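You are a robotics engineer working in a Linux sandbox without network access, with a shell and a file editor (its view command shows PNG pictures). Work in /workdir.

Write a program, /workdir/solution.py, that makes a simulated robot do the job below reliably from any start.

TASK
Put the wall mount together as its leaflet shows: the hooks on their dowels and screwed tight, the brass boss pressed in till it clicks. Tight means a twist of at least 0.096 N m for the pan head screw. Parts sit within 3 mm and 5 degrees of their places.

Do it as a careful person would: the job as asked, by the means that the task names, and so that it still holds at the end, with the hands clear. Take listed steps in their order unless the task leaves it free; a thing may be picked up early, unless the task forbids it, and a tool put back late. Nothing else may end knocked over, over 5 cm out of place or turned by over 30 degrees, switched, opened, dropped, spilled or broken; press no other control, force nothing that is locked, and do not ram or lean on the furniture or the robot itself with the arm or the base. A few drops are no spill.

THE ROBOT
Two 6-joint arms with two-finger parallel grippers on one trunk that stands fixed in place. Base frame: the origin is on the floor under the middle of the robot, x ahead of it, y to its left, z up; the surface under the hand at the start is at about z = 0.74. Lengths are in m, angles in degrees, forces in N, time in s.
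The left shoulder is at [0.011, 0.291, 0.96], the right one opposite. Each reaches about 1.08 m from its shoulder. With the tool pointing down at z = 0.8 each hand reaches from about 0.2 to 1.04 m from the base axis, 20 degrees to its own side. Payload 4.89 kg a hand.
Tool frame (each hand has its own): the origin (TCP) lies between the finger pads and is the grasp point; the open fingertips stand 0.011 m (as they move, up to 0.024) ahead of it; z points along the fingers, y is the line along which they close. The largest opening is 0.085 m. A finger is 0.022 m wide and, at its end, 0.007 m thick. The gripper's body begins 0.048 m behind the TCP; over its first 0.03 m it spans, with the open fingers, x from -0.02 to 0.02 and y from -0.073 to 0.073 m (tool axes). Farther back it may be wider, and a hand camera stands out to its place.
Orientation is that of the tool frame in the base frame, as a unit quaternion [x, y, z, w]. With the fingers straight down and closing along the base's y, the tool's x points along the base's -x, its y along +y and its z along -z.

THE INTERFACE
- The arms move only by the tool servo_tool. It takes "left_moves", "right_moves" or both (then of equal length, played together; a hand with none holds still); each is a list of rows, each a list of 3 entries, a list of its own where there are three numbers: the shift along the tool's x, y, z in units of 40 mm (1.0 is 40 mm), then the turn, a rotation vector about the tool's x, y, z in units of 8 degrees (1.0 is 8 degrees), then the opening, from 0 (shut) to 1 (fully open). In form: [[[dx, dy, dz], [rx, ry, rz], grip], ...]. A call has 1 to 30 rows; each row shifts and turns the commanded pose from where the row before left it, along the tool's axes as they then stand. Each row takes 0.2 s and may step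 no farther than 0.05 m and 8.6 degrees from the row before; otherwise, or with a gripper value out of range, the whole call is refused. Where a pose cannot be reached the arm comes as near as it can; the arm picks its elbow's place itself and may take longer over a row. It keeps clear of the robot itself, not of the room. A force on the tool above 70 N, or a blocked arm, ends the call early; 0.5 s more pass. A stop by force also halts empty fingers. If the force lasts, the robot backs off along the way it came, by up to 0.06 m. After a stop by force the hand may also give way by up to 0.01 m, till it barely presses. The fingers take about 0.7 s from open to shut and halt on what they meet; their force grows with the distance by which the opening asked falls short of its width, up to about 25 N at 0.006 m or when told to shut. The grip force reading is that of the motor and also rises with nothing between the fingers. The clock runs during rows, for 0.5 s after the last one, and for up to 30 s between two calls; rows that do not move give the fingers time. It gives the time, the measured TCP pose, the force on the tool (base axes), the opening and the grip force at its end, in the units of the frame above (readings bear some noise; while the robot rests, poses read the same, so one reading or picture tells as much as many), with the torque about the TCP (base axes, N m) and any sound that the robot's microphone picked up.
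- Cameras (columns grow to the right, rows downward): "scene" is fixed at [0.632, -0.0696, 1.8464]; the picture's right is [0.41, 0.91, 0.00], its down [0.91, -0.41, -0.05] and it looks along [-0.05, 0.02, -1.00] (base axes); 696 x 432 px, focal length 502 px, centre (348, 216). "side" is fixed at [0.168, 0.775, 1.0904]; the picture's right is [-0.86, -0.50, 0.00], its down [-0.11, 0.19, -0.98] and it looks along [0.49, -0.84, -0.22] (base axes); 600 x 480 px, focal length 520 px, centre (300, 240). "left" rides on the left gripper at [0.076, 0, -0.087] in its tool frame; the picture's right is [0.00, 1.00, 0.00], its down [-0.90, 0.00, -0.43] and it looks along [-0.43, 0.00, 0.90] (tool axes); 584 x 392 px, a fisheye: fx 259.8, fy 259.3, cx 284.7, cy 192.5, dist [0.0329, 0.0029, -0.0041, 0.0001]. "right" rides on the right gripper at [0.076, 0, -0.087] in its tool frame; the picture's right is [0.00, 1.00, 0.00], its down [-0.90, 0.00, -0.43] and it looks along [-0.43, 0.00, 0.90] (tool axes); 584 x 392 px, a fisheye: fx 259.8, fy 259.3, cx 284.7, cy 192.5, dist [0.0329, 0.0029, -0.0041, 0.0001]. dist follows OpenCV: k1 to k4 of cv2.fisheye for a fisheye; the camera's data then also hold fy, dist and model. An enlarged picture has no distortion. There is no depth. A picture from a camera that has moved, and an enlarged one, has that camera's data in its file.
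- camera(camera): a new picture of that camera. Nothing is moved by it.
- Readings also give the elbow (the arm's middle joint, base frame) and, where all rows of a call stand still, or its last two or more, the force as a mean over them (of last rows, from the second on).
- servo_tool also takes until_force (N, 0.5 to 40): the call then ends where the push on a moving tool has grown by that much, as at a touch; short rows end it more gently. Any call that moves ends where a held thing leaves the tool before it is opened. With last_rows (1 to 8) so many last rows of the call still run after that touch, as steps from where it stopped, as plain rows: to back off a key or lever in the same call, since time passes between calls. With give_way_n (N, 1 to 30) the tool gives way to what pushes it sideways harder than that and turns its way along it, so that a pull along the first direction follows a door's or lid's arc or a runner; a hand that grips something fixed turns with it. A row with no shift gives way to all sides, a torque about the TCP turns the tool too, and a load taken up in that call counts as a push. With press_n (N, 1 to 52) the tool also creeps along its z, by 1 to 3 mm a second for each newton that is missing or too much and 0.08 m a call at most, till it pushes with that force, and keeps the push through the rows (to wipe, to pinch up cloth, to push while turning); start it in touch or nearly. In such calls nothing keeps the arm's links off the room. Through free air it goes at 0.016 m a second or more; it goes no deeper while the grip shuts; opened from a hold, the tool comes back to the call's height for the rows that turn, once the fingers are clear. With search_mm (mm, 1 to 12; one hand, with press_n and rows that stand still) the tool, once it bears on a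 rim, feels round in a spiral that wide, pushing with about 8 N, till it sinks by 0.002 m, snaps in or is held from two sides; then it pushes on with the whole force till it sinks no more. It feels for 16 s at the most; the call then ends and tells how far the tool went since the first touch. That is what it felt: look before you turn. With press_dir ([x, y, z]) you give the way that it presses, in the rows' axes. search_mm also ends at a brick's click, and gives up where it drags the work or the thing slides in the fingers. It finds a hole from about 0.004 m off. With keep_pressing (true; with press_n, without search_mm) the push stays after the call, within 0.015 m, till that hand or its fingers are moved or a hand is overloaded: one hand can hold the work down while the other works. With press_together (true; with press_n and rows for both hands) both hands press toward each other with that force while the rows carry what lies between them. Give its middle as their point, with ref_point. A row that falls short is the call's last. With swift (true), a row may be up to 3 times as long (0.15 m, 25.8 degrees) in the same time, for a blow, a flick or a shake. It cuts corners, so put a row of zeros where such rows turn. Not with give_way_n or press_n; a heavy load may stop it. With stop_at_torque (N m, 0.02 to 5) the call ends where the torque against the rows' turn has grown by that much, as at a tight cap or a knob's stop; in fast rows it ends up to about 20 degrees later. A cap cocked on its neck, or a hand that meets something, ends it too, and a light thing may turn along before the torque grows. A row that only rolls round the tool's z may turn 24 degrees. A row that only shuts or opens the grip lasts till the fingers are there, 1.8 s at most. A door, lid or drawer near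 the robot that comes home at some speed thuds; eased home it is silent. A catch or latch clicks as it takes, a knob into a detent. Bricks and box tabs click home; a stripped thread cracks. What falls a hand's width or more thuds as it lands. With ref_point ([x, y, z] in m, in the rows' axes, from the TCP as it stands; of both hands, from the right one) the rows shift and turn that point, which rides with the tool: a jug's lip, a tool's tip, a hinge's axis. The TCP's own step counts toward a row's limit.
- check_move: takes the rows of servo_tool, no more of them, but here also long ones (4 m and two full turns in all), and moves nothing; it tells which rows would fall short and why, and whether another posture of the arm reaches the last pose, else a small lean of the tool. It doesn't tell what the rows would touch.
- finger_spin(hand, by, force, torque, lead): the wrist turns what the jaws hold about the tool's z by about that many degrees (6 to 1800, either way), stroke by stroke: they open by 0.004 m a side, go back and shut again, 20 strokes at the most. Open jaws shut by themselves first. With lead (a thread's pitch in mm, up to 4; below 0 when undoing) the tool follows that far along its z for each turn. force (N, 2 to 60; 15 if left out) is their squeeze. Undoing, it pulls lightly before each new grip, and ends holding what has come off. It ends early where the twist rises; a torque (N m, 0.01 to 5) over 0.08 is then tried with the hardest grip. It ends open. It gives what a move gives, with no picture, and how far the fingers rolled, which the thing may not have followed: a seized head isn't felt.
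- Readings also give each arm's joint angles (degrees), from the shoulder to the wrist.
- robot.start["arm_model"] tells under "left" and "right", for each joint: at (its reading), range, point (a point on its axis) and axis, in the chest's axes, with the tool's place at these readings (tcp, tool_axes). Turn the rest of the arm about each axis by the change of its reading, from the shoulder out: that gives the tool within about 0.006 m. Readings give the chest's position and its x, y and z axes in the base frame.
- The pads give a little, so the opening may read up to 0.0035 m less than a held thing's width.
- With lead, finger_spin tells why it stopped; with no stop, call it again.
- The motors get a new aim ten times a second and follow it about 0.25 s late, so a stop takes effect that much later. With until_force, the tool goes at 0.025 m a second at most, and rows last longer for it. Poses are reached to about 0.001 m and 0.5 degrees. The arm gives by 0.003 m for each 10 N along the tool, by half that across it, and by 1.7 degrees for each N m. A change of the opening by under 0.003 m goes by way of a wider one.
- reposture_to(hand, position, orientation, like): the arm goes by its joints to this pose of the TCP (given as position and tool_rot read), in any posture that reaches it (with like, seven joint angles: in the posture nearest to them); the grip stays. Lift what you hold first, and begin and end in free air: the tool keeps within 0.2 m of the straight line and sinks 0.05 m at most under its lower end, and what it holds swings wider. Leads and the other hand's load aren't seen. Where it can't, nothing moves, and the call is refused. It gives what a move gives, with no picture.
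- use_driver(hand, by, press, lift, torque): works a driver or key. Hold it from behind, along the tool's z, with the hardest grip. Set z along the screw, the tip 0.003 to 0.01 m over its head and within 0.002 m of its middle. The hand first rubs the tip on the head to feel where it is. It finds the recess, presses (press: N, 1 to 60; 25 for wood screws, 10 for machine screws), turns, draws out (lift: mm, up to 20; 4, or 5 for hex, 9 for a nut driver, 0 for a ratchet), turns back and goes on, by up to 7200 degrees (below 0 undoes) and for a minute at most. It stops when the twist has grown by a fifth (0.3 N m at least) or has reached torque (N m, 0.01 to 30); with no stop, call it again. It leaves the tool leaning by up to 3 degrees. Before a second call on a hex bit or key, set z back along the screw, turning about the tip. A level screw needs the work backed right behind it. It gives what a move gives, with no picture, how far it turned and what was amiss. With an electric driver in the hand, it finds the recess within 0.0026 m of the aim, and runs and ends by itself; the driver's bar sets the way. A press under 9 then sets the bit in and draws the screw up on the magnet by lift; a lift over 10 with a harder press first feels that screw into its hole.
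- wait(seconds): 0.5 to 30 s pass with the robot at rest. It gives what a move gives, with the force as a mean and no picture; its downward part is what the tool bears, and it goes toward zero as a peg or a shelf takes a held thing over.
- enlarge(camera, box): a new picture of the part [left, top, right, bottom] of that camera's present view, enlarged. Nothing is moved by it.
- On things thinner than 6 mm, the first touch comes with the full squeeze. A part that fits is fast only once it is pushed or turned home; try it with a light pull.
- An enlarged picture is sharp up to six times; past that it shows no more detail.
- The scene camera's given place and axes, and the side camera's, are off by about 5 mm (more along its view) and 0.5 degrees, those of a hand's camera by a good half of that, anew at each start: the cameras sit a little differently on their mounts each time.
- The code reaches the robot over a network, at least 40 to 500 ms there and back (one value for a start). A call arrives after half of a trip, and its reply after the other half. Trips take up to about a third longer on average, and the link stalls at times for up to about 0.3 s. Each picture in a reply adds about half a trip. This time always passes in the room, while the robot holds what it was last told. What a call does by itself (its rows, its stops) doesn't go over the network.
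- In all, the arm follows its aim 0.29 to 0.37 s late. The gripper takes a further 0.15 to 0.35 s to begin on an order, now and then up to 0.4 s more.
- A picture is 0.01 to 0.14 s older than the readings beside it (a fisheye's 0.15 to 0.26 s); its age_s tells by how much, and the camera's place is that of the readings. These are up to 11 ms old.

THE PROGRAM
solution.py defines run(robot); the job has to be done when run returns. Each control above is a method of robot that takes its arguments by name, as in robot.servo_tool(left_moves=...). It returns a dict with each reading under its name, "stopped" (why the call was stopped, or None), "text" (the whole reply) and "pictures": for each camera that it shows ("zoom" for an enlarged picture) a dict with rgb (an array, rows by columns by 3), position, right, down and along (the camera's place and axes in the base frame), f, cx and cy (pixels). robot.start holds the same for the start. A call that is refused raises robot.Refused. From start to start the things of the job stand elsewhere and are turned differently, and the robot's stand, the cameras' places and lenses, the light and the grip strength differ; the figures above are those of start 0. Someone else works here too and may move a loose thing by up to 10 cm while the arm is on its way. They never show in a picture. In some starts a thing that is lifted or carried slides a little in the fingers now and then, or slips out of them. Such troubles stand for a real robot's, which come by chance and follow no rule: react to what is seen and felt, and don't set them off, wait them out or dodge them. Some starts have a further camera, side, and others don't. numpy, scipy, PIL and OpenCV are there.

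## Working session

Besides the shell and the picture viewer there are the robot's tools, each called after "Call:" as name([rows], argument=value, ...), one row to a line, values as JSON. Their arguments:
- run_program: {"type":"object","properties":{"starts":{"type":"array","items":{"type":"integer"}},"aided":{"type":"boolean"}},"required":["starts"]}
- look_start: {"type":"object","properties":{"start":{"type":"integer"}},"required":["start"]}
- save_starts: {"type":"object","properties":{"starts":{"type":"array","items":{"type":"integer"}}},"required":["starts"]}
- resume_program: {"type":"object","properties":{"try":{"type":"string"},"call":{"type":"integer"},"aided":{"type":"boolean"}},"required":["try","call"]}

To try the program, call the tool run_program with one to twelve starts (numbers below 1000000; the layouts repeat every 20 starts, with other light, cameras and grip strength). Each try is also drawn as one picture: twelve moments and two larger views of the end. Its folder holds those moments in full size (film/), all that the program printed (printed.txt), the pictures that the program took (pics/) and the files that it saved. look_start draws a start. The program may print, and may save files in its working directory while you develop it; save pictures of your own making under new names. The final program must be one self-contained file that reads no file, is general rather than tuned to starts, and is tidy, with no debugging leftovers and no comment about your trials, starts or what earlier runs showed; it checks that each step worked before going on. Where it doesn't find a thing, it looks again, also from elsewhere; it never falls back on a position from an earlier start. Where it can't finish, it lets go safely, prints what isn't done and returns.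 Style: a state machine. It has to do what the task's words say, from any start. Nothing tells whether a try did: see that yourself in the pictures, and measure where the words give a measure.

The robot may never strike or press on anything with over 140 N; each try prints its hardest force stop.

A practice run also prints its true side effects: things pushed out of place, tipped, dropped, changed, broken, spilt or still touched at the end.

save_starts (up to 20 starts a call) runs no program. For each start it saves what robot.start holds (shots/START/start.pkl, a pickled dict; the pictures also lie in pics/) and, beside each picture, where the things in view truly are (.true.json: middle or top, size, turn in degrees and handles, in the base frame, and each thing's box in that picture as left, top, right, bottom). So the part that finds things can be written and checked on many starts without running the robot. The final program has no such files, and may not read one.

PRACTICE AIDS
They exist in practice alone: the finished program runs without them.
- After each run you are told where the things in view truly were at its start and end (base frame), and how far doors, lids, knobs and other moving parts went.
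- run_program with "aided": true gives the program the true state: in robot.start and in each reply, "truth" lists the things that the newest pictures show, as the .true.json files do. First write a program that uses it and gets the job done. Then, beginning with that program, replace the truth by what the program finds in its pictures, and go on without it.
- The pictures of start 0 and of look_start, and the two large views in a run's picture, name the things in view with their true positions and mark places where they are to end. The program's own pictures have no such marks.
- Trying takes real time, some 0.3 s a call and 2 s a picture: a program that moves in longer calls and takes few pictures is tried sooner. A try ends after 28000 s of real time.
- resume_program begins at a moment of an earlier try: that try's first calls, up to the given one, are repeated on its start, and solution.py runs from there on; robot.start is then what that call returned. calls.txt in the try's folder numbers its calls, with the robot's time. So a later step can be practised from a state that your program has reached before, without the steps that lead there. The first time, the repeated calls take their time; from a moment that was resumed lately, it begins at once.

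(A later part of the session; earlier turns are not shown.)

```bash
        if kind in (DOWELS, HOOKS, BOSSES) and (proud > 2 * MM or silent) and self.presses < 3:
            return State.PRESS
        if proud > 3 * MM or (kind is HOOKS and abs(heading_of(inverse(home) @ part.pose)) > 1.6):
            raise Mishap(f"the {kind.name} does not sit right")
        if silent:
            print("The boss is pressed home, but no click was heard.")
        part.loose, self.step.part = kind is DRIVERS, part
        return State.NEXT_STEP

    def press(self):
        """Push the part home with the shut fingertips."""
        hands, part, arm = self.hands, self.grasp.part, self.grasp.arm
        room, top = Room(self.workplace, but=part), part.kind.shape.high[2] + fingertip(0)
        home = place_of(self.seat.pose) + top * Z
        tools = [placed(pointing(heading, lean), home) for lean in (0, 10) for heading in range(-165, 180, 15)]
        tools = [tool for tool in tools if room.leeway(arm, tool, 0, 0.03) > 4 * MM]
        if not tools:
            raise Mishap(f"there is no room to press the {part.kind.name}")
        tool = min(tools, key=lambda tool: np.linalg.norm(turn_vector(inverse(arm.aim) @ tool)) + 5 * tilt_of(tool @ DOWN))
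        self.presses += 1
        hands.grip(arm, 0)
        over = raised(tool, part.pose[2, 3] - self.seat.pose[2, 3] + 5 * MM)
        hands.travel(arm, raised(over, 0.012))
        hands.settle(arm, over, MM)
        hands.lower(arm, home[2] - 0.02, 25 + 5 * self.presses if part.kind is BOSSES else 12, 1.5 * MM)
        hands.go(arm, raised(tool, 0.04), 8 * MM)
        hands.grip(arm, 0.05)
        return State.CHECK

    # ------------------------------------------------------------ driving a screw

    def drive(self):
        """Set the bit over the screw's head and turn the screw till it resists."""
        hands, arm, self.tight = self.hands, self.grasp.arm, False
        hands.settle(arm, seat_tool(self.seat, self.grasp, 5 * MM), MM)
        self.driver_weight = hands.weigh(arm)
        for _ in range(5):
            stopped = hands.call("use_driver", hand=arm.name, by=7200, press=10, lift=4, torque=DRIVING_TWIST)["stopped"]
            arm.aim = arm.pose
            hands.check_hold(arm)
            if stopped:
                return State.TRY_TWIST if "twist" in stopped else State.WITHDRAW
        return State.WITHDRAW

    def try_twist(self):
        """Turn on in small steps till the screw bears the twist, then ease the bit back to the middle of its play."""
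        hands, arm = self.hands, self.grasp.arm
        for _ in range(24):
            hands.follow(arm, [arm.aim @ turn(Z, 1.5)] * 3, press_n=10)
            self.tight = arm.torque[2] > TIGHT
            if self.tight:
                break
        arm.aim = placed(arm.aim, place_of(arm.pose))
        hands.go(arm, arm.aim @ turn(Z, -4.5))
        return State.WITHDRAW

    def withdraw(self):
        """Ease the bit out of the head; where it sticks and the plaque comes along, set that down and rock the bit."""
        hands, workplace, arm, screw = self.hands, self.workplace, self.grasp.arm, self.mark.part
        start, tip = arm.aim, shift(place_of(arm.pose @ self.grasp.held))
        for attempt in range(12):
            poses = []
            for row in range(25):
                rock = turn(turn(Z, 30 * row)[:3, 0], min(0.5 * attempt, 2) * (row < 23))
                twist = turn(Z, attempt % 3 + 1.2 * math.sin(row * math.pi / 3))
                poses.append(raised(tip @ rock @ inverse(tip) @ start @ twist, 6.5 * MM * (row / 24) ** 1.5))
            hands.move(arm, poses)
            if hands.weigh(arm) < self.driver_weight + 1.4:
                break
            hands.go(arm, start, 1.5 * MM)
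        else:
            self.step.setbacks += MOST_SETBACKS
            raise Mishap("the bit does not come out of the screw")
        hands.go(arm, raised(arm.aim, 0.016), 4 * MM)
        home = placed(workplace.plaque, carry(self.fitted(HOOKS, self.step.side).pose, HOOK_BORE) - SCREW_LENGTH * Z)
        found = fit_seated(hands.look_twice(arm, carry(home, 0.03 * Z), 0.05), screw, home, 0.014,
                           floor=home[2, 3] + SCREW_LENGTH - MM,
                           others=workplace.things(but=screw) + [(DRIVER, arm.pose @ self.grasp.held)])
        if found.score > 0.25:
            screw.pose = placed(home, place_of(found.pose))
        if not self.tight or (found.score > 0.25 and found.pose[2, 3] > home[2, 3] + 4.5 * MM):
            raise Mishap("the screw is not yet down and tight")
        screw.pose, self.step.part = home, screw
        return State.NEXT_STEP

    # ------------------------------------------------------------ setbacks and the end

    def recover(self):
        """Get the hands clear after a setback, and find out where things stand."""
        hands, grasp = self.hands, self.grasp
        if self.holding() and not grasp.arm.holds():
            pose = grasp.arm.pose @ grasp.held
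            hands.grip(grasp.arm, grasp.width + FINGER_PLAY)
            grasp.arm.grasp, self.clues = None, [place_of(pose), grasp.part.middle]
            if self.mark and not self.step.drives and apart(place_of(pose), self.mark.centre) < 0.04:
                hands.go(grasp.arm, raised(grasp.arm.aim, 0.04), 0.01)
                return State.CHECK
        if not self.workplace:
            return State.FIND_PLAQUE
        for arm in hands.arms:
            if arm.pose[2, 3] < self.workplace.board[2, 3] + 0.1:
                hands.go(arm, raised(arm.aim, 0.02), 0.01)
        return State.NEXT_STEP if len(self.calibrated) == 2 else State.CALIBRATE

    def give_up(self):
        """Leave the remaining steps undone, but for putting back a screwdriver that is in the hand."""
        stow = self.step.drives and self.holding() and not self.undone
        self.undone += [step.words for step in self.steps if not step.part and step.words not in self.undone]
        self.steps = [step for step in self.steps if step.part]
        if stow:
            self.step = stowing()
            self.steps.append(self.step)
            return State.RECOVER
        return State.FINISH

    def finish(self):
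        """Put down what is still held, take the hands away and tell what is not done."""
        for arm in self.hands.arms if self.workplace else []:
            try:
                if arm.grasp:
                    self.seat = None
                    self.set_down()
                self.hands.travel(arm, arm.rest)
            except (Mishap, self.robot.Refused) as trouble:
                print(f"The {arm.name} hand stays where it is: {trouble}")
                self.hands.grip(arm, FULL_OPENING)
        for words in self.undone:
            print(f"Not done: {words}")
        return State.DONE


def run(robot):
    Assembly(robot).run()
EOF
python3 - <<'EOF'
s = open("/workdir/src/p3.py").read()
old = '''        self.width, self.force = reply[self.name + "_grip_width"], np.array(reply[self.name + "_wrist_force"])
'''
assert old in s
s = s.replace(old, '''        self.width, self.force, self.torque = (reply[f"{self.name}_{key}"] for key in ("grip_width", "wrist_force", "ft_torque"))
''')
open("/workdir/src/p3.py", "w").write(s)
EOF
cat t7.py | head -40; cat tr.py
```

```text
from dev import *
def world(s):
    T=truth(s); P=np.array([t for t in T if 'plaque' in t['name']][0]['centre']); P[2]=.7705
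    W=Workplace(shift(P))
    for t in T:
        for n,K in (('dowel',DOWELS),('hook',HOOKS),('head screw',SCREWS),('boss',BOSSES),('driver',DRIVERS)):
            if n in t['name']:
                c=np.array([*t['centre'][:2],t['foot_top_z'][0]])
                W.parts.append(Part(K,shift(c)@(turn(Z,t['yaw']+90)@shift(.0155,0,0) if K is HOOKS else np.eye(4))))
    return W
if __name__=='__main__':
  for s in range(20):
    d=load(f'shots/{s}/start.pkl'); arms=[Arm(n,d) for n in ('left','right')]; W=world(s); out=[]; t=time.time()
    for K,seats in ((DOWELS,[Seat(W.plaque@shift(h-.015*Z),.015,.007) for h in DOWEL_HOLES]),(HOOKS,[Seat(W.plaque@shift(h),.015,.008) for h in DOWEL_HOLES]),(SCREWS,[Seat(W.plaque@shift(h),.011,.006) for h in PILOT_HOLES]),(BOSSES,[Seat(W.plaque@shift(BOSS_HOLE-.008*Z),.008,.004)])):
        for seat in seats[::-1]:
            G=[(plan_grasp(W,arms,p,seat),p) for p in W.parts if p.kind is K and p.loose]
            G=[g for g in G if g[0]]
            if not G: out.append(K.name+' NONE'); p=[p for p in W.parts if p.kind is K and p.loose][0]
            else:
                g,p=min(G,key=lambda g:g[0].cost)
                out.append('%s %s c%d l%d s%d/%d sh%d'%(K.name[0],g.arm.name[0],g.cost,round(tilt_of(g.held@DOWN)),g.arm.posture(p.pose@inverse(g.held))[1],g.arm.posture(seat_tool(seat,g))[1],g.short*1e3))
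            p.pose,p.loose=seat.pose,False
    print(s,'%.0fs'%(time.time()-t),' | '.join(out),flush=True)
import json,glob,pickle,numpy as np
def truth(s):
    D={}
    for f in glob.glob(f'shots/{s}/pics/*.true.json'):
        for t in json.load(open(f))['things']:
            D[(t['name'],tuple(t['centre']))]=t
    return [D[k] for k in sorted(D)]
if __name__=='__main__':
  for s in range(20):
    T=truth(s); d=pickle.load(open(f'shots/{s}/start.pkl','rb'))
    g=lambda n:[t for t in T if n in t['name']]
    P=g('plaque')[0]; c=np.array(P['centre'])
    rel=lambda n:' '.join('(%d,%d%s%s)'%(round((t['centre'][0]-c[0])*1000),round((t['centre'][1]-c[1])*1000),(';%d'%t['yaw'] if n=='hook' else ''),('' if abs(t['foot_top_z'][0]-.752)<.001 else ' z%.3f'%t['foot_top_z'][0])) for t in g(n))
    print(s,'P',c[:2],P['yaw'],P['size'][0],'dow',rel('dowel'),'hook',rel('hook'),'scr',rel('head screw'),'boss',rel('boss'),'drv',rel('driver'),'L',np.round(d['left_position'],2),'R',np.round(d['right_position'],2),len(d['pictures']))
```

```bash
cd /workdir && wc -l src/*.py && cat build.sh && cat src/p1.py
```

```text
  290 src/p1.py
  282 src/p2.py
  383 src/p3.py
  293 src/p4.py
  501 src/p5.py
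   99 src/tail.py
 1848 total
#!/bin/sh
cd /workdir; cat src/p[0-9].py > solution.py; [ "$1" = final ] || cat src/tail.py >> solution.py; python3 -m py_compile solution.py; wc -l solution.py
"""Put the wall mount together: two dowels, two hooks, two screws, the boss.

The parts are found by fitting their known shapes to the edges in the hand
cameras' pictures. A state machine takes them through the leaflet's steps and
checks each step by feel and by sight. Lengths are in metres, angles in degrees.
"""
import enum
import itertools
import math
from dataclasses import dataclass, replace

import cv2
import numpy as np
from scipy.ndimage import maximum_filter1d
from scipy.optimize import least_squares
from scipy.spatial.transform import Rotation

MM = 0.001
X, Y, Z = np.eye(3)


class Mishap(Exception):
    """Something did not go as planned; the step in hand has to be taken up again."""


# ---------------------------------------------------------------- poses

def unit(v):
    return v / np.maximum(np.linalg.norm(v, axis=-1, keepdims=True), 1e-12)


def shift(*offset):
    pose = np.eye(4)
    pose[:3, 3] = offset if len(offset) == 3 else offset[0]
    return pose


def turn(axis, degrees):
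    pose = np.eye(4)
    pose[:3, :3] = cv2.Rodrigues(np.asarray(axis, float) * math.radians(degrees))[0]
    return pose


def inverse(pose):
    back = np.eye(4)
    back[:3, :3] = pose[:3, :3].T
    back[:3, 3] = -pose[:3, :3].T @ pose[:3, 3]
    return back


def carry(pose, points):
    return np.asarray(points) @ pose[:3, :3].T + pose[:3, 3]


def place_of(pose):
    return pose[:3, 3].copy()


def placed(pose, point):
    """The same orientation at another place."""
    moved = pose.copy()
    moved[:3, 3] = point
    return moved


def turn_vector(pose):
    return np.degrees(Rotation.from_matrix(pose[:3, :3]).as_rotvec())


def swing(a, b):
    """The smallest turn that takes direction a to direction b."""
    axis = np.cross(a, b)
    return turn(unit(axis), math.degrees(math.atan2(np.linalg.norm(axis), a @ b)))


def tilt_of(pose):
    return math.degrees(math.acos(np.clip(pose[2, 2], -1, 1)))


def heading_of(pose):
    return math.degrees(math.atan2(pose[1, 0], pose[0, 0]))


def wrapped(degrees):
    return (degrees + 180) % 360 - 180


def apart(a, b):
    """Level distance between two points."""
    return math.hypot(a[0] - b[0], a[1] - b[1])


def lattice(low, high, step):
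    axes = [np.arange(a, b + step / 2, step) for a, b in zip(low, high)]
    return np.stack(np.meshgrid(*axes), -1).reshape(-1, len(axes))


def box_span(start, way, low, high):
    """How far along each ray it enters and leaves a box."""
    way = np.where(np.abs(way) < 1e-9, 1e-9, way)
    a, b = (low - start) / way, (high - start) / way
    return np.minimum(a, b).max(-1), np.maximum(a, b).min(-1)


# ---------------------------------------------------------------- shapes

class Shape:
    """A solid made of stacked closed rings, with the edges a camera can see of it."""

    def __init__(self, rings, axis, inside, circles=(), step=1.2 * MM, crease=0.5):
        self.inside = inside
        corners = rings.reshape(-1, 3)
        self.low, self.high = corners.min(0), corners.max(0)
        self.middle = (self.low + self.high) / 2
        self.radius = np.linalg.norm(corners - self.middle, axis=1).max()
        following = np.roll(rings, -1, axis=1)
        sides = unit(np.cross(following[:-1] - rings[1:], following[1:] - rings[:-1]))
        cap = np.broadcast_to(axis, (1,) + rings.shape[1:])
        faces = np.concatenate([-cap, sides, cap])
        pairs = [(rings, following, faces[:-1], faces[1:]),
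                 (rings[:-1], rings[1:], np.roll(sides, 1, axis=1), sides)]
        a, b, n1, n2 = (np.concatenate([p[k].reshape(-1, 3) for p in pairs]) for k in range(4))
        bend = np.degrees(np.arccos(np.clip((n1 * n2).sum(1), -1, 1)))
        sharp = np.where(bend > 32, crease * np.minimum(bend, 90) / 90, 0.0)
        for centre, radius, weight in circles:
            rim = centre + radius * ring_of(32)
            up = np.tile(Z, (32, 1))
            a, b = np.vstack([a, rim]), np.vstack([b, np.roll(rim, -1, axis=0)])
            n1, n2 = np.vstack([n1, up]), np.vstack([n2, up])
            sharp = np.append(sharp, np.full(32, weight))
        length = np.linalg.norm(b - a, axis=1)
        count = np.ceil(length / step).astype(int)
        edge = np.repeat(np.arange(len(a)), count)
        part = (np.arange(len(edge)) - (np.cumsum(count) - count)[edge] + 0.5) / count[edge]
        self.points = a[edge] + (b - a)[edge] * part[:, None]
        self.tangents, self.length = unit(b - a)[edge], (length / np.maximum(count, 1))[edge]
        self.n1, self.n2, self.sharp = n1[edge], n2[edge], sharp[edge]
        filling = lattice(self.low, self.high, 3.5 * step)
        filling = filling[inside(filling) & ~inside(filling + 3.5 * step * Z)]
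        filling[:, 2] = np.minimum(filling[:, 2] + 3.5 * step, self.high[2])
        cells = np.unique(np.round(self.points / (3.5 * step)), axis=0, return_index=True)[1]
        self.cloud = np.vstack([self.points[cells], filling])

    def edges(self, eye):
        """Outline and creases that face the eye: points, tangents, weights."""
        sight = unit(eye - self.points)
        f1, f2 = (self.n1 * sight).sum(1), (self.n2 * sight).sum(1)
        weight = np.where(f1 * f2 < 0, 1.0, np.where(f1 > 0, self.sharp, 0.0))
        weight = weight * self.length * np.sqrt(np.maximum(1 - (self.tangents * sight).sum(1) ** 2, 0))
        keep = weight > 0
        return self.points[keep], self.tangents[keep], weight[keep]

    def hides(self, points, eye):
        """Which points this solid hides from the eye."""
        way = unit(eye - points)
        near, far = box_span(points, way, self.low, self.high)
        near = np.maximum(near, 0.7 * MM)
        hit = np.flatnonzero(far > near)
        along = near[hit, None] + (far - near)[hit, None] * np.linspace(0, 1, 28)
        covered = np.zeros(len(points), bool)
        covered[hit] = self.inside(points[hit, None] + way[hit, None] * along[..., None]).any(1)
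        return covered


def hidden(points, eye, things):
    """Which points the (shape, pose) pairs hide from the eye."""
    covered = np.zeros(len(points), bool)
    for shape, pose in things:
        back = inverse(pose)
        covered |= shape.hides(carry(back, points), carry(back, eye))
    return covered


def ring_of(count):
    angle = np.linspace(0, 2 * np.pi, count, endpoint=False)
    return np.stack([np.cos(angle), np.sin(angle), 0 * angle], 1)


def lathe(profile, circles=(), **options):
    """A round solid from (radius, height) pairs in mm; circles are (height, radius, weight)."""
    radius, height = np.array(profile, float).T * MM
    rings = radius[:, None, None] * ring_of(40) + height[:, None, None] * Z

    def inside(p):
        limit = np.interp(p[..., 2], height, radius, left=0, right=0)
        return (np.hypot(p[..., 0], p[..., 1]) < limit - 0.3 * MM) & (p[..., 2] < height[-1] - 0.1 * MM)

    return Shape(rings, Z, inside, [(h * MM * Z, r * MM, w) for h, r, w in circles], **options)


def prism(outline, layers, axes, circles=(), **options):
    """An outline (mm, anticlockwise in the first two axes) drawn through (level, inset) layers."""
    outline = np.array(outline, float)
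    along = unit(np.roll(outline, -1, axis=0) - outline)
    inward = np.stack([-along[:, 1], along[:, 0]], 1)
    before = np.roll(inward, 1, axis=0)
    mitre = (inward + before) / (1 + (inward * before).sum(1))[:, None]
    axes = np.array(axes)
    rings = np.array([np.c_[outline + inset * mitre, np.full(len(outline), level)] for level, inset in layers])
    corner = outline.min(0) - 2
    size = np.ceil((outline.max(0) + 2 - corner) * 4).astype(int)
    mask = cv2.fillPoly(np.zeros(size[::-1], np.uint8), [np.round((outline - corner) * 4).astype(np.int32)], 1)
    depth = cv2.distanceTransform(mask, cv2.DIST_L2, 5) / 4
    levels, insets = np.array(layers, float).T

    def inside(p):
        q = p @ axes.T / MM
        cell = np.clip(((q[..., :2] - corner) * 4 + 0.5).astype(int), 0, size - 1)
        within = (q[..., 2] > levels[0] + 0.1) & (q[..., 2] < levels[-1] - 0.1)
        return within & (depth[cell[..., 1], cell[..., 0]] > np.interp(q[..., 2], levels, insets) + 0.5)

    return Shape(rings @ axes * MM, axes[2], inside, circles, **options)


def block(side, height, bore):
    half = side / 2
    square = [(-half, -half), (half, -half), (half, half), (-half, half)]
    return prism(square, [(0, 0), (height, 0)], (X, Y, Z), [(height * MM * Z, bore * MM, 4.0)], crease=0.3)


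# Each part's origin is the middle of the end that goes into its hole; z is up.
DOWEL = lathe([(3.2, 0), (4, 0.8), (4, 29.2), (3.2, 30)], step=0.8 * MM, crease=1.2)
SCREW = lathe([(1.9, 0), (2.45, 0.6), (2.45, 24), (4.45, 24.05), (4.45, 27), (3.65, 28)],
              [(28, 2.85, 0.5)], step=0.8 * MM, crease=0.8)
BOSS = lathe([(5.2, 0), (5.9, 0.7), (5.9, 8), (16.6, 8.05), (18, 9), (18, 16.1), (16.5, 17.6), (12, 17.65),
              (7, 18.9), (0.5, 19.6)], [(17.7, 14, 0.5)], crease=1.0)
DRIVER = lathe([(0.4, 0), (2.75, 6), (2.75, 75.6), (7, 75.7), (12.1, 80.4), (12.1, 85.8), (8.7, 94.6),
                (13.8, 105.4), (13.8, 158.4), (8, 170)], step=1.6 * MM)

# The hook's origin is its dowel hole; its x runs from the foot to the nose.
HOOK_BORE = np.array([-45, 0, 11]) * MM
HOOK = prism([(26, 0), (26, 14.5), (24.5, 18), (21, 20.8), (15.5, 23.3), (10.5, 26), (7, 30), (5.2, 35.5),
              (4.8, 41), (6, 47), (8.5, 52.5), (12.5, 57.3), (17.5, 60.5), (21.7, 62.8), (22.5, 65),
              (21.5, 67.5), (18.5, 70.3), (14.5, 71.7), (-2.5, 71.7), (-7.5, 70.3), (-11.5, 67.5),
              (-14.2, 63.5), (-15.5, 58), (-15.2, 52), (-14.5, 45), (-14, 39), (-14.5, 34.5), (-16.5, 29.5),
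              (-20, 24.5), (-24.5, 19.5), (-29, 14.3), (-35, 11), (-55, 11), (-57, 9), (-57, 0)],
             [(-9.5, 0.7), (-8.8, 0), (8.8, 0), (9.5, 0.7)], (X, Z, -Y), [(HOOK_BORE, 2.75 * MM, 3.0)], crease=0.8)

# The plaque's origin is the middle of its top face; its x runs from the screw holes to the dowel holes.
PLAQUE_THICKNESS = 18.7 * MM
BOSS_HOLE = np.array([-12.2, 0, 0]) * MM
DOWEL_HOLES = [np.array([4.8, y, 0]) * MM for y in (72, -72)]
PILOT_HOLES = [hole + HOOK_BORE[0] * X for hole in DOWEL_HOLES]
PLAQUE_HOLES = ([(BOSS_HOLE, 6.27 * MM)] + [(hole, 4.17 * MM) for hole in DOWEL_HOLES]
                + [(hole, 2.3 * MM) for hole in PILOT_HOLES])
PLAQUE = prism([(67, -121), (67, 121), (65, 125), (5, 185), (0, 187), (-5, 185), (-65, 125), (-67, 121),
                (-67, -121), (-65, -125), (-5, -185), (0, -187), (5, -185), (65, -125)],
               [(-18.7, 0), (-4, 0), (-2.5, 0.3), (-1.2, 1.2), (-0.3, 2.5), (0, 4)], (X, Y, Z),
               [(hole, radius, 6.0) for hole, radius in PLAQUE_HOLES], step=2 * MM)

# The project board and what is fixed to it, in the plaque's frame.
BOARD = -PLAQUE_THICKNESS
TABLE = BOARD - 12 * MM
BOARD_SPAN = np.array([(-185, -430), (335, 430)]) * MM
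PEG = lathe([(7.5, 0), (7.5, 12)])
STAND = block(42, 50, 3.7)
STAND_SPOT = np.array([65 * MM, -330 * MM, BOARD])
FIXTURES = ([(PEG, np.array([sx * x * MM, sy * y * MM, BOARD]))
             for x, y in ((77, 104), (36, 166)) for sx in (1, -1) for sy in (1, -1)]
            + [(block(25, 10, 4.6), np.array([-85 * MM, y * MM, BOARD])) for y in (260, 320)]
            + [(block(22, 12, 3.1), np.array([-85 * MM, y * MM, BOARD])) for y in (-255, -315)]
            + [(block(29, 8, 6.7), np.array([0, -260 * MM, BOARD])), (STAND, STAND_SPOT)])
LEAFLET = np.array([(140 * MM + 193 * MM * s, y * MM, BOARD + 265 * MM * s)
                    for s in np.linspace(0, 1, 28) for y in np.linspace(-210, 210, 36)])


# ---------------------------------------------------------------- the hand

FULL_OPENING = 0.085
DOWN = turn(Y, 180)


def fingertip(opening):
    """How far the fingertips stand ahead of the grasp point."""
    return 24.2 * MM - 57 * MM + math.sqrt((57 * MM) ** 2 - (opening / 2 - 5.2 * MM) ** 2)


def hand_boxes(opening):
    """The hand as boxes (low and high corner) in the tool frame; the two pads come first."""
    tip, half = fingertip(opening) / MM, opening / 2 / MM
    boxes = []
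    for x, inner, outer, back, front in ((11, half, half + 6.5, tip - 38, tip),
                                         (11, half, half + 13, tip - 42, tip - 6),
                                         (19, half, min(half + 45, 75), tip - 62, tip - 40)):
        boxes += [((-x, inner, back), (x, outer, front)), ((-x, -outer, back), (x, -inner, front))]
    wide = 63 + 0.28 * half
    boxes += [((-20, -wide, -100), (20, wide, min(tip - 62, -44))),
              ((-38, -27, -290), (38, 27, -96)), ((-27, -38, -290), (27, 38, -96)),
              ((38, -16, -128), (102, 16, -80)), ((-52, -15, -124), (-28, 15, -80))]
    return np.array(boxes) * MM
```

```bash
cd /workdir && cat src/p2.py
```

```text
# ---------------------------------------------------------------- vision

BINS = 8


def camera_pose(picture):
    axes = np.stack([picture["right"], picture["down"], picture["along"]], 1)
    pose = shift(picture["position"])
    pose[:3, :3] = Rotation.from_matrix(axes).as_matrix()
    return pose


def sample(image, uv):
    """The image's values at picture coordinates of shape (rows, columns, 2)."""
    return cv2.remap(image, (uv - 0.5).astype(np.float32), None, cv2.INTER_LINEAR, borderMode=cv2.BORDER_REPLICATE)


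def behind_hands(points, eye, hands, margin=0.8 * MM):
    """Which points the (tool pose, boxes) pairs hide from the eye."""
    covered = np.zeros(len(points), bool)
    for tool, boxes in hands:
        local, lens = carry(inverse(tool), points)[:, None], carry(inverse(tool), eye)
        boxes = boxes[~((lens > boxes[:, 0] - 0.01) & (lens < boxes[:, 1] + 0.01)).all(1)]
        near, far = box_span(local, lens - local, boxes[:, 0] - margin, boxes[:, 1] + margin)
        covered |= ((far > np.maximum(near, 0)) & (near < 1)).any(1)
    return covered


class View:
    """An undistorted picture with its camera's pose and its edge field."""

    def __init__(self, picture, mount=np.eye(4), hands=()):
        self.reported = camera_pose(picture)
        self.remount(mount)
        self.f, self.centre = picture["f"], np.array([picture["cx"], picture["cy"]])
        self.size = np.array(picture["rgb"].shape[1::-1])
        self.hands = hands
        self.logs = np.log(cv2.GaussianBlur(picture["rgb"].astype(np.float32), (0, 0), 0.9) + 12)
        red, green, blue = np.moveaxis(self.logs, -1, 0)
        self.tensor = np.zeros(self.logs.shape, np.float32)
        for channel in ((red + green + blue) / 3, (red - blue) / 2, (2 * green - red - blue) / 4):
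            gx, gy = (cv2.Sobel(channel, cv2.CV_32F, k, 1 - k, scale=1 / 8) for k in (1, 0))
            floor = max(4 * float(np.median(np.hypot(gx[::3, ::3], gy[::3, ::3]))), 0.012)
            self.tensor += np.dstack([gx * gx, gx * gy, gy * gy]) / floor ** 2
        self.ridges = None

    def remount(self, mount):
        self.pose = self.reported @ mount
        self.eye = place_of(self.pose)

    def displace(self, offset):
        self.eye = self.eye + offset

    def project(self, points):
        local = (points - self.eye) @ self.pose[:3, :3]
        return self.centre + self.f * local[..., :2] / np.maximum(local[..., 2:], 1e-3)

    def pixel(self, point):
        """The size of a pixel at that point."""
        return max(float((point - self.eye) @ self.pose[:3, 2]), 0.02) / self.f

    def shows(self, points):
        """Which points lie in the picture and not behind a hand."""
        uv = self.project(points)
        seen = ((uv > 2) & (uv < self.size - 2)).all(-1)
        return seen & ~behind_hands(points, self.eye, self.hands)

    def normals(self, points, tangents):
        """Unit normals, in the picture, of edges in space."""
        along = unit(self.project(points + MM * tangents) - self.project(points))
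        return np.stack([along[:, 1], -along[:, 0]], 1)

    def bins(self, points, tangents):
        """Which of the orientation maps each edge belongs to."""
        nx, ny = self.normals(points, tangents).T
        return np.round(np.arctan2(ny, nx) * BINS / np.pi).astype(np.int32) % BINS

    def redness(self, points):
        """The median logarithm of red over blue at the points."""
        red, _, blue = sample(self.logs, self.project(points)[None])[0].T
        return float(np.median(red - blue))

    def discount(self, points, reach):
        """Wipe out the edges within reach of these points, since something known accounts for them."""
        keep = np.ones(self.size[::-1], np.uint8)
        points = points[self.shows(points)]
        for point, (u, v) in zip(points, self.project(points).astype(int)):
            cv2.circle(keep, (u, v), int(reach / self.pixel(point) + 1.5), 0, -1)
        self.tensor, self.ridges = self.tensor * keep[..., None], None

    def orientation_maps(self, slack):
        """For each edge direction, how well an edge lies within slack pixels, less the local clutter."""
        if self.ridges is None:
            xx, xy, yy = np.moveaxis(self.tensor, -1, 0)
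            angle, power = np.arctan2(2 * xy, xx - yy) / 2, np.hypot(xx - yy, 2 * xy)
            grid = np.dstack(np.meshgrid(np.arange(self.size[0]), np.arange(self.size[1]))) + 0.5
            across = np.dstack([np.cos(angle), np.sin(angle)])
            crest = (power >= sample(power, grid + across)) & (power >= sample(power, grid - across))
            strength = crest * power / (power + 1)
            self.ridges = [strength * np.maximum(np.cos(2 * (angle - k * np.pi / BINS)), 0) ** 2 for k in range(BINS)]
        reach = max(int(round(slack)), 1)
        disc = cv2.getStructuringElement(cv2.MORPH_ELLIPSE, (2 * reach + 1, 2 * reach + 1))
        maps = [cv2.blur(cv2.dilate(ridge.astype(np.float32), disc), (reach | 1, reach | 1)) for ridge in self.ridges]
        maps = np.array([m - 0.6 * cv2.blur(m, (12 * reach + 1, 12 * reach + 1)) for m in maps])
        maps[:, [0, -1]] = maps[:, :, [0, -1]] = 0
        return maps


def evenly(weight, count=64):
    """Indices spread evenly over the weights."""
    return np.searchsorted(np.cumsum(weight), (np.arange(count) + 0.5) / count * weight.sum())


def scan(view, shape, rests, spots, step, count):
    """The best separate poses of a shape that rests in one of these ways on one of these spots."""
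    spots = spots[(np.abs(view.project(spots) - view.size / 2) < view.size / 2 + 20).all(1)]
    if not len(spots):
        return []
    maps = view.orientation_maps(0.8 * step / view.pixel(spots.mean(0)))
    if len(spots) > 1000:
        blob = int(2 * shape.radius / view.pixel(spots.mean(0))) | 1
        busy = cv2.blur(np.maximum(maps.max(0), 0), (blob, blob))
        cells = np.clip(view.project(spots + carry(rests[0], shape.middle)).astype(int), 0, view.size - 1)
        spots = spots[busy[cells[:, 1], cells[:, 0]] > 0.1]
    lens = np.array([[view.f, 0, view.centre[0]], [0, view.f, view.centre[1]], [0, 0, 1]]) @ view.pose[:3, :3].T
    best, best_rest = np.full(len(spots), -1.0), np.zeros(len(spots), int)
    tile = np.floor(spots[:, :2] / 0.11) @ [1, 1000]
    for key in np.unique(tile):
        group = np.flatnonzero(tile == key)
        centre = spots[group].mean(0)
        offsets = ((spots[group] - centre) @ lens.T).astype(np.float32)
        for index, rest in enumerate(rests):
            pose = shift(centre) @ rest
            eye = carry(inverse(pose), view.eye)
            points, tangents, weight = shape.edges(eye)
            picks = evenly(weight)
            picks = picks[~shape.hides(points[picks], eye)]
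            points = carry(pose, points[picks])
            bins = view.bins(points, tangents[picks] @ pose[:3, :3].T)
            base = ((points - view.eye) @ lens.T).astype(np.float32)
            scale = 1 / (offsets[:, 2:] + base[:, 2])
            u = np.clip(((offsets[:, :1] + base[:, 0]) * scale).astype(np.int32), 0, view.size[0] - 1)
            v = np.clip(((offsets[:, 1:2] + base[:, 1]) * scale).astype(np.int32), 0, view.size[1] - 1)
            score = maps.ravel().take((bins * view.size[1] + v) * view.size[0] + u).mean(1)
            better = score > best[group]
            best[group[better]], best_rest[group[better]] = score[better], index
    found = []
    while len(found) < count and len(best) and best.max() > 0.15:
        k = best.argmax()
        found.append(shift(spots[k]) @ rests[best_rest[k]])
        best[np.linalg.norm(spots - spots[k], axis=1) < max(3 * step, 0.3 * shape.radius)] = -1
    return found


def match_edges(view, points, tangents, slack):
    """For each edge point: the way across the edge, how far the picture's edge lies, and how clear it is."""
    across = unit(np.cross(tangents, view.eye - points))
    offsets = np.linspace(-2.4, 2.4, 33) * slack
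    uv = view.project(points[:, None] + across[:, None] * offsets[:, None])
    nx, ny = view.normals(points, tangents).T[..., None]
    xx, xy, yy = np.moveaxis(sample(view.tensor, uv), -1, 0)
    power = xx * nx * nx + 2 * xy * nx * ny + yy * ny * ny
    clear = np.maximum(power - 2 * (xx + yy - power), 0) / (xx + yy + 1)
    crest = np.zeros(power.shape, bool)
    crest[:, 1:-1] = (power[:, 1:-1] >= power[:, :-2]) & (power[:, 1:-1] > power[:, 2:])
    rating = crest * clear * np.exp(-0.5 * (offsets / slack) ** 2)
    row, pick = np.arange(len(points)), np.clip(rating.argmax(1), 1, len(offsets) - 2)
    before, top, after = (power[row, pick + k] for k in (-1, 0, 1))
    between = np.clip(0.5 * (before - after) / np.minimum(before - 2 * top + after, -1e-9), -0.5, 0.5)
    return across, offsets[pick] + between * (offsets[1] - offsets[0]), rating[row, pick]


def visible_edges(view, shape, pose, floor=None, others=()):
    """The edge points of a shape that the view shows, their tangents and weights, and their share of all."""
    eye = carry(inverse(pose), view.eye)
    points, tangents, weight = shape.edges(eye)
    keep = ~shape.hides(points, eye)
    points, tangents, weight = carry(pose, points[keep]), tangents[keep] @ pose[:3, :3].T, weight[keep]
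    if floor is not None:
        weight = weight * (points[:, 2] > floor)
    keep = view.shows(points) & (weight > 0) & ~hidden(points, view.eye, others)
    return points[keep], tangents[keep], weight[keep], weight[keep].sum() / max(weight.sum(), 1e-9)


def support(uv, weight, rating):
    """How clear the edges are in the weaker half of an outline's sectors."""
    around = uv - weight @ uv / weight.sum()
    order = np.argsort(np.arctan2(around[:, 1], around[:, 0]))
    sector = (np.cumsum(weight[order]) / weight.sum() * 5.999).astype(int)
    means = np.bincount(sector, (weight * rating)[order], 6) / (np.bincount(sector, weight[order], 6) + 1e-12)
    return np.sort(means)[:3].mean()


@dataclass
class Fit:
    pose: np.ndarray
    score: float
    seen: float


def fit(views, shape, pose, freedom, slack, frame=None, floor=None, others=()):
    """Pull a shape onto the edges in one or more views.

    freedom gives the likely error of the pose (mm along, degrees about the axes of frame; 0 holds it).
    Edges under the height floor or behind the other (shape, pose) pairs are left out.
    """
    frame = shift(place_of(pose)) if frame is None else frame
    spread = np.array(freedom, float) * np.repeat([MM, math.pi / 180], 3)
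    finest = [max(1.3 * view.pixel(carry(pose, shape.middle)), 0.25 * MM) for view in views]
    ratio = max(slack / min(finest), 1)
    state = np.zeros(6)
    for stage in [*np.geomspace(ratio, 1, 2 + int(2 * math.log2(ratio))) * min(finest), 0, 0]:
        moved = frame @ shift(state[:3]) @ turn(state[3:], 180 / math.pi)
        current = moved @ inverse(frame) @ pose
        stiffness, pull = np.eye(6), -np.divide(state, spread, out=np.zeros(6), where=spread > 0)
        agreement = seen = 1e-9
        for view, least in zip(views, finest):
            points, tangents, weight, share = visible_edges(view, shape, current, floor, others)
            if len(points) < 8:
                continue
            width = max(stage, least)
            across, gap, rating = match_edges(view, points, tangents, width)
            lever = np.cross(points - place_of(moved), across)
            slope = np.hstack([across @ frame[:3, :3], lever @ frame[:3, :3]]) * spread
            trust = weight * rating / (4 * MM) / (0.5 * width) ** 2
            stiffness, pull = stiffness + slope.T * trust @ slope, pull + slope.T @ (trust * gap)
            agreement, seen = agreement + share * support(view.project(points), weight, rating), seen + share
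        if seen < 1e-6:
            return Fit(current, 0.0, 0.0)
        state = state + np.linalg.solve(stiffness, pull) * spread
    return Fit(current, agreement / seen, seen / len(views))


SLIDE_STEP = 1.5 * MM


def pin_down(views, shape, poses, slides, freedom, pivot=(0, 0, 0), axes=np.eye(4), **cover):
    """The best fit of a shape that has one of these poses but for one of these slides; the first pose is likeliest."""
    strays = np.array([np.linalg.norm(place_of(pose) - place_of(poses[0])) for pose in poses])
    ratings = -3 * (strays[:, None] + np.linalg.norm(slides, axis=1))
    for view in views:
        maps = view.orientation_maps(0.7 * SLIDE_STEP / view.pixel(carry(poses[0], shape.middle)))
        for rating, pose in zip(ratings, poses):
            points, tangents, weight, share = visible_edges(view, shape, pose, **cover)
            if share > 0.15:
                points, tangents = points[evenly(weight)], tangents[evenly(weight)]
                uv = np.clip(view.project(points + slides[:, None]).astype(int), 0, view.size - 1)
                rating += maps[view.bins(points, tangents), uv[..., 1], uv[..., 0]].mean(1)
    fits = []
    for _ in range(3):
        which, slide = np.unravel_index(ratings.argmax(), ratings.shape)
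        guess = shift(slides[slide]) @ poses[which]
        fits.append(fit(views, shape, guess, freedom, SLIDE_STEP, placed(axes, carry(guess, pivot)), **cover))
        ratings[:, np.linalg.norm(slides - slides[slide], axis=1) < 1.9 * SLIDE_STEP] = -9
    return max(enumerate(fits), key=lambda ranked: ranked[1].score - 0.02 * ranked[0])[1]


def find_hole(view, centre, radius, reach):
    """The middle of a dark round hole in a level face, within reach of centre; None if there is none."""
    rim = ring_of(40)
    grid = np.arange(-reach, reach + 1e-6, max(0.4 * MM, reach / 20))
    tries = centre + np.array([(x, y, 0) for x in grid for y in grid])
    band = max(0.7 * MM, 1.5 * view.pixel(centre))
    outer, inner = (sample(view.logs[..., 0], view.project(tries[:, None] + rim * (radius + k * band))) for k in (1, -1))
    contrast = np.minimum(outer - inner, 0.35).mean(1)
    centre = tries[contrast.argmax()]
    if contrast.max() < 0.2 or not view.shows(centre + rim * (radius + band)).all():
        return None
    offsets = np.linspace(-1.3 * band, 1.3 * band, 41)
    design = np.c_[rim[:, :2], np.ones(len(rim))]
    for _ in range(2):
        rays = view.project(centre + rim[:, None] * (radius + offsets)[:, None])
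        rise = cv2.GaussianBlur(np.gradient(np.exp(sample(view.logs[..., 0], rays)), axis=1), (9, 1), 0)
        peak = np.maximum(rise - 0.5 * rise.max(1, keepdims=True), 0) + 1e-9
        gap, trust = peak @ offsets / peak.sum(1), np.ones(len(rim))
        for _ in range(4):
            answer = np.linalg.lstsq(design * trust[:, None], gap * trust, rcond=None)[0]
            trust = 1 / np.sqrt(1 + ((design @ answer - gap) / (0.12 * band)) ** 2)
        centre = centre + [answer[0], answer[1], 0]
    return centre if abs(answer[2]) < 0.45 * band and trust.mean() > 0.65 else None
```

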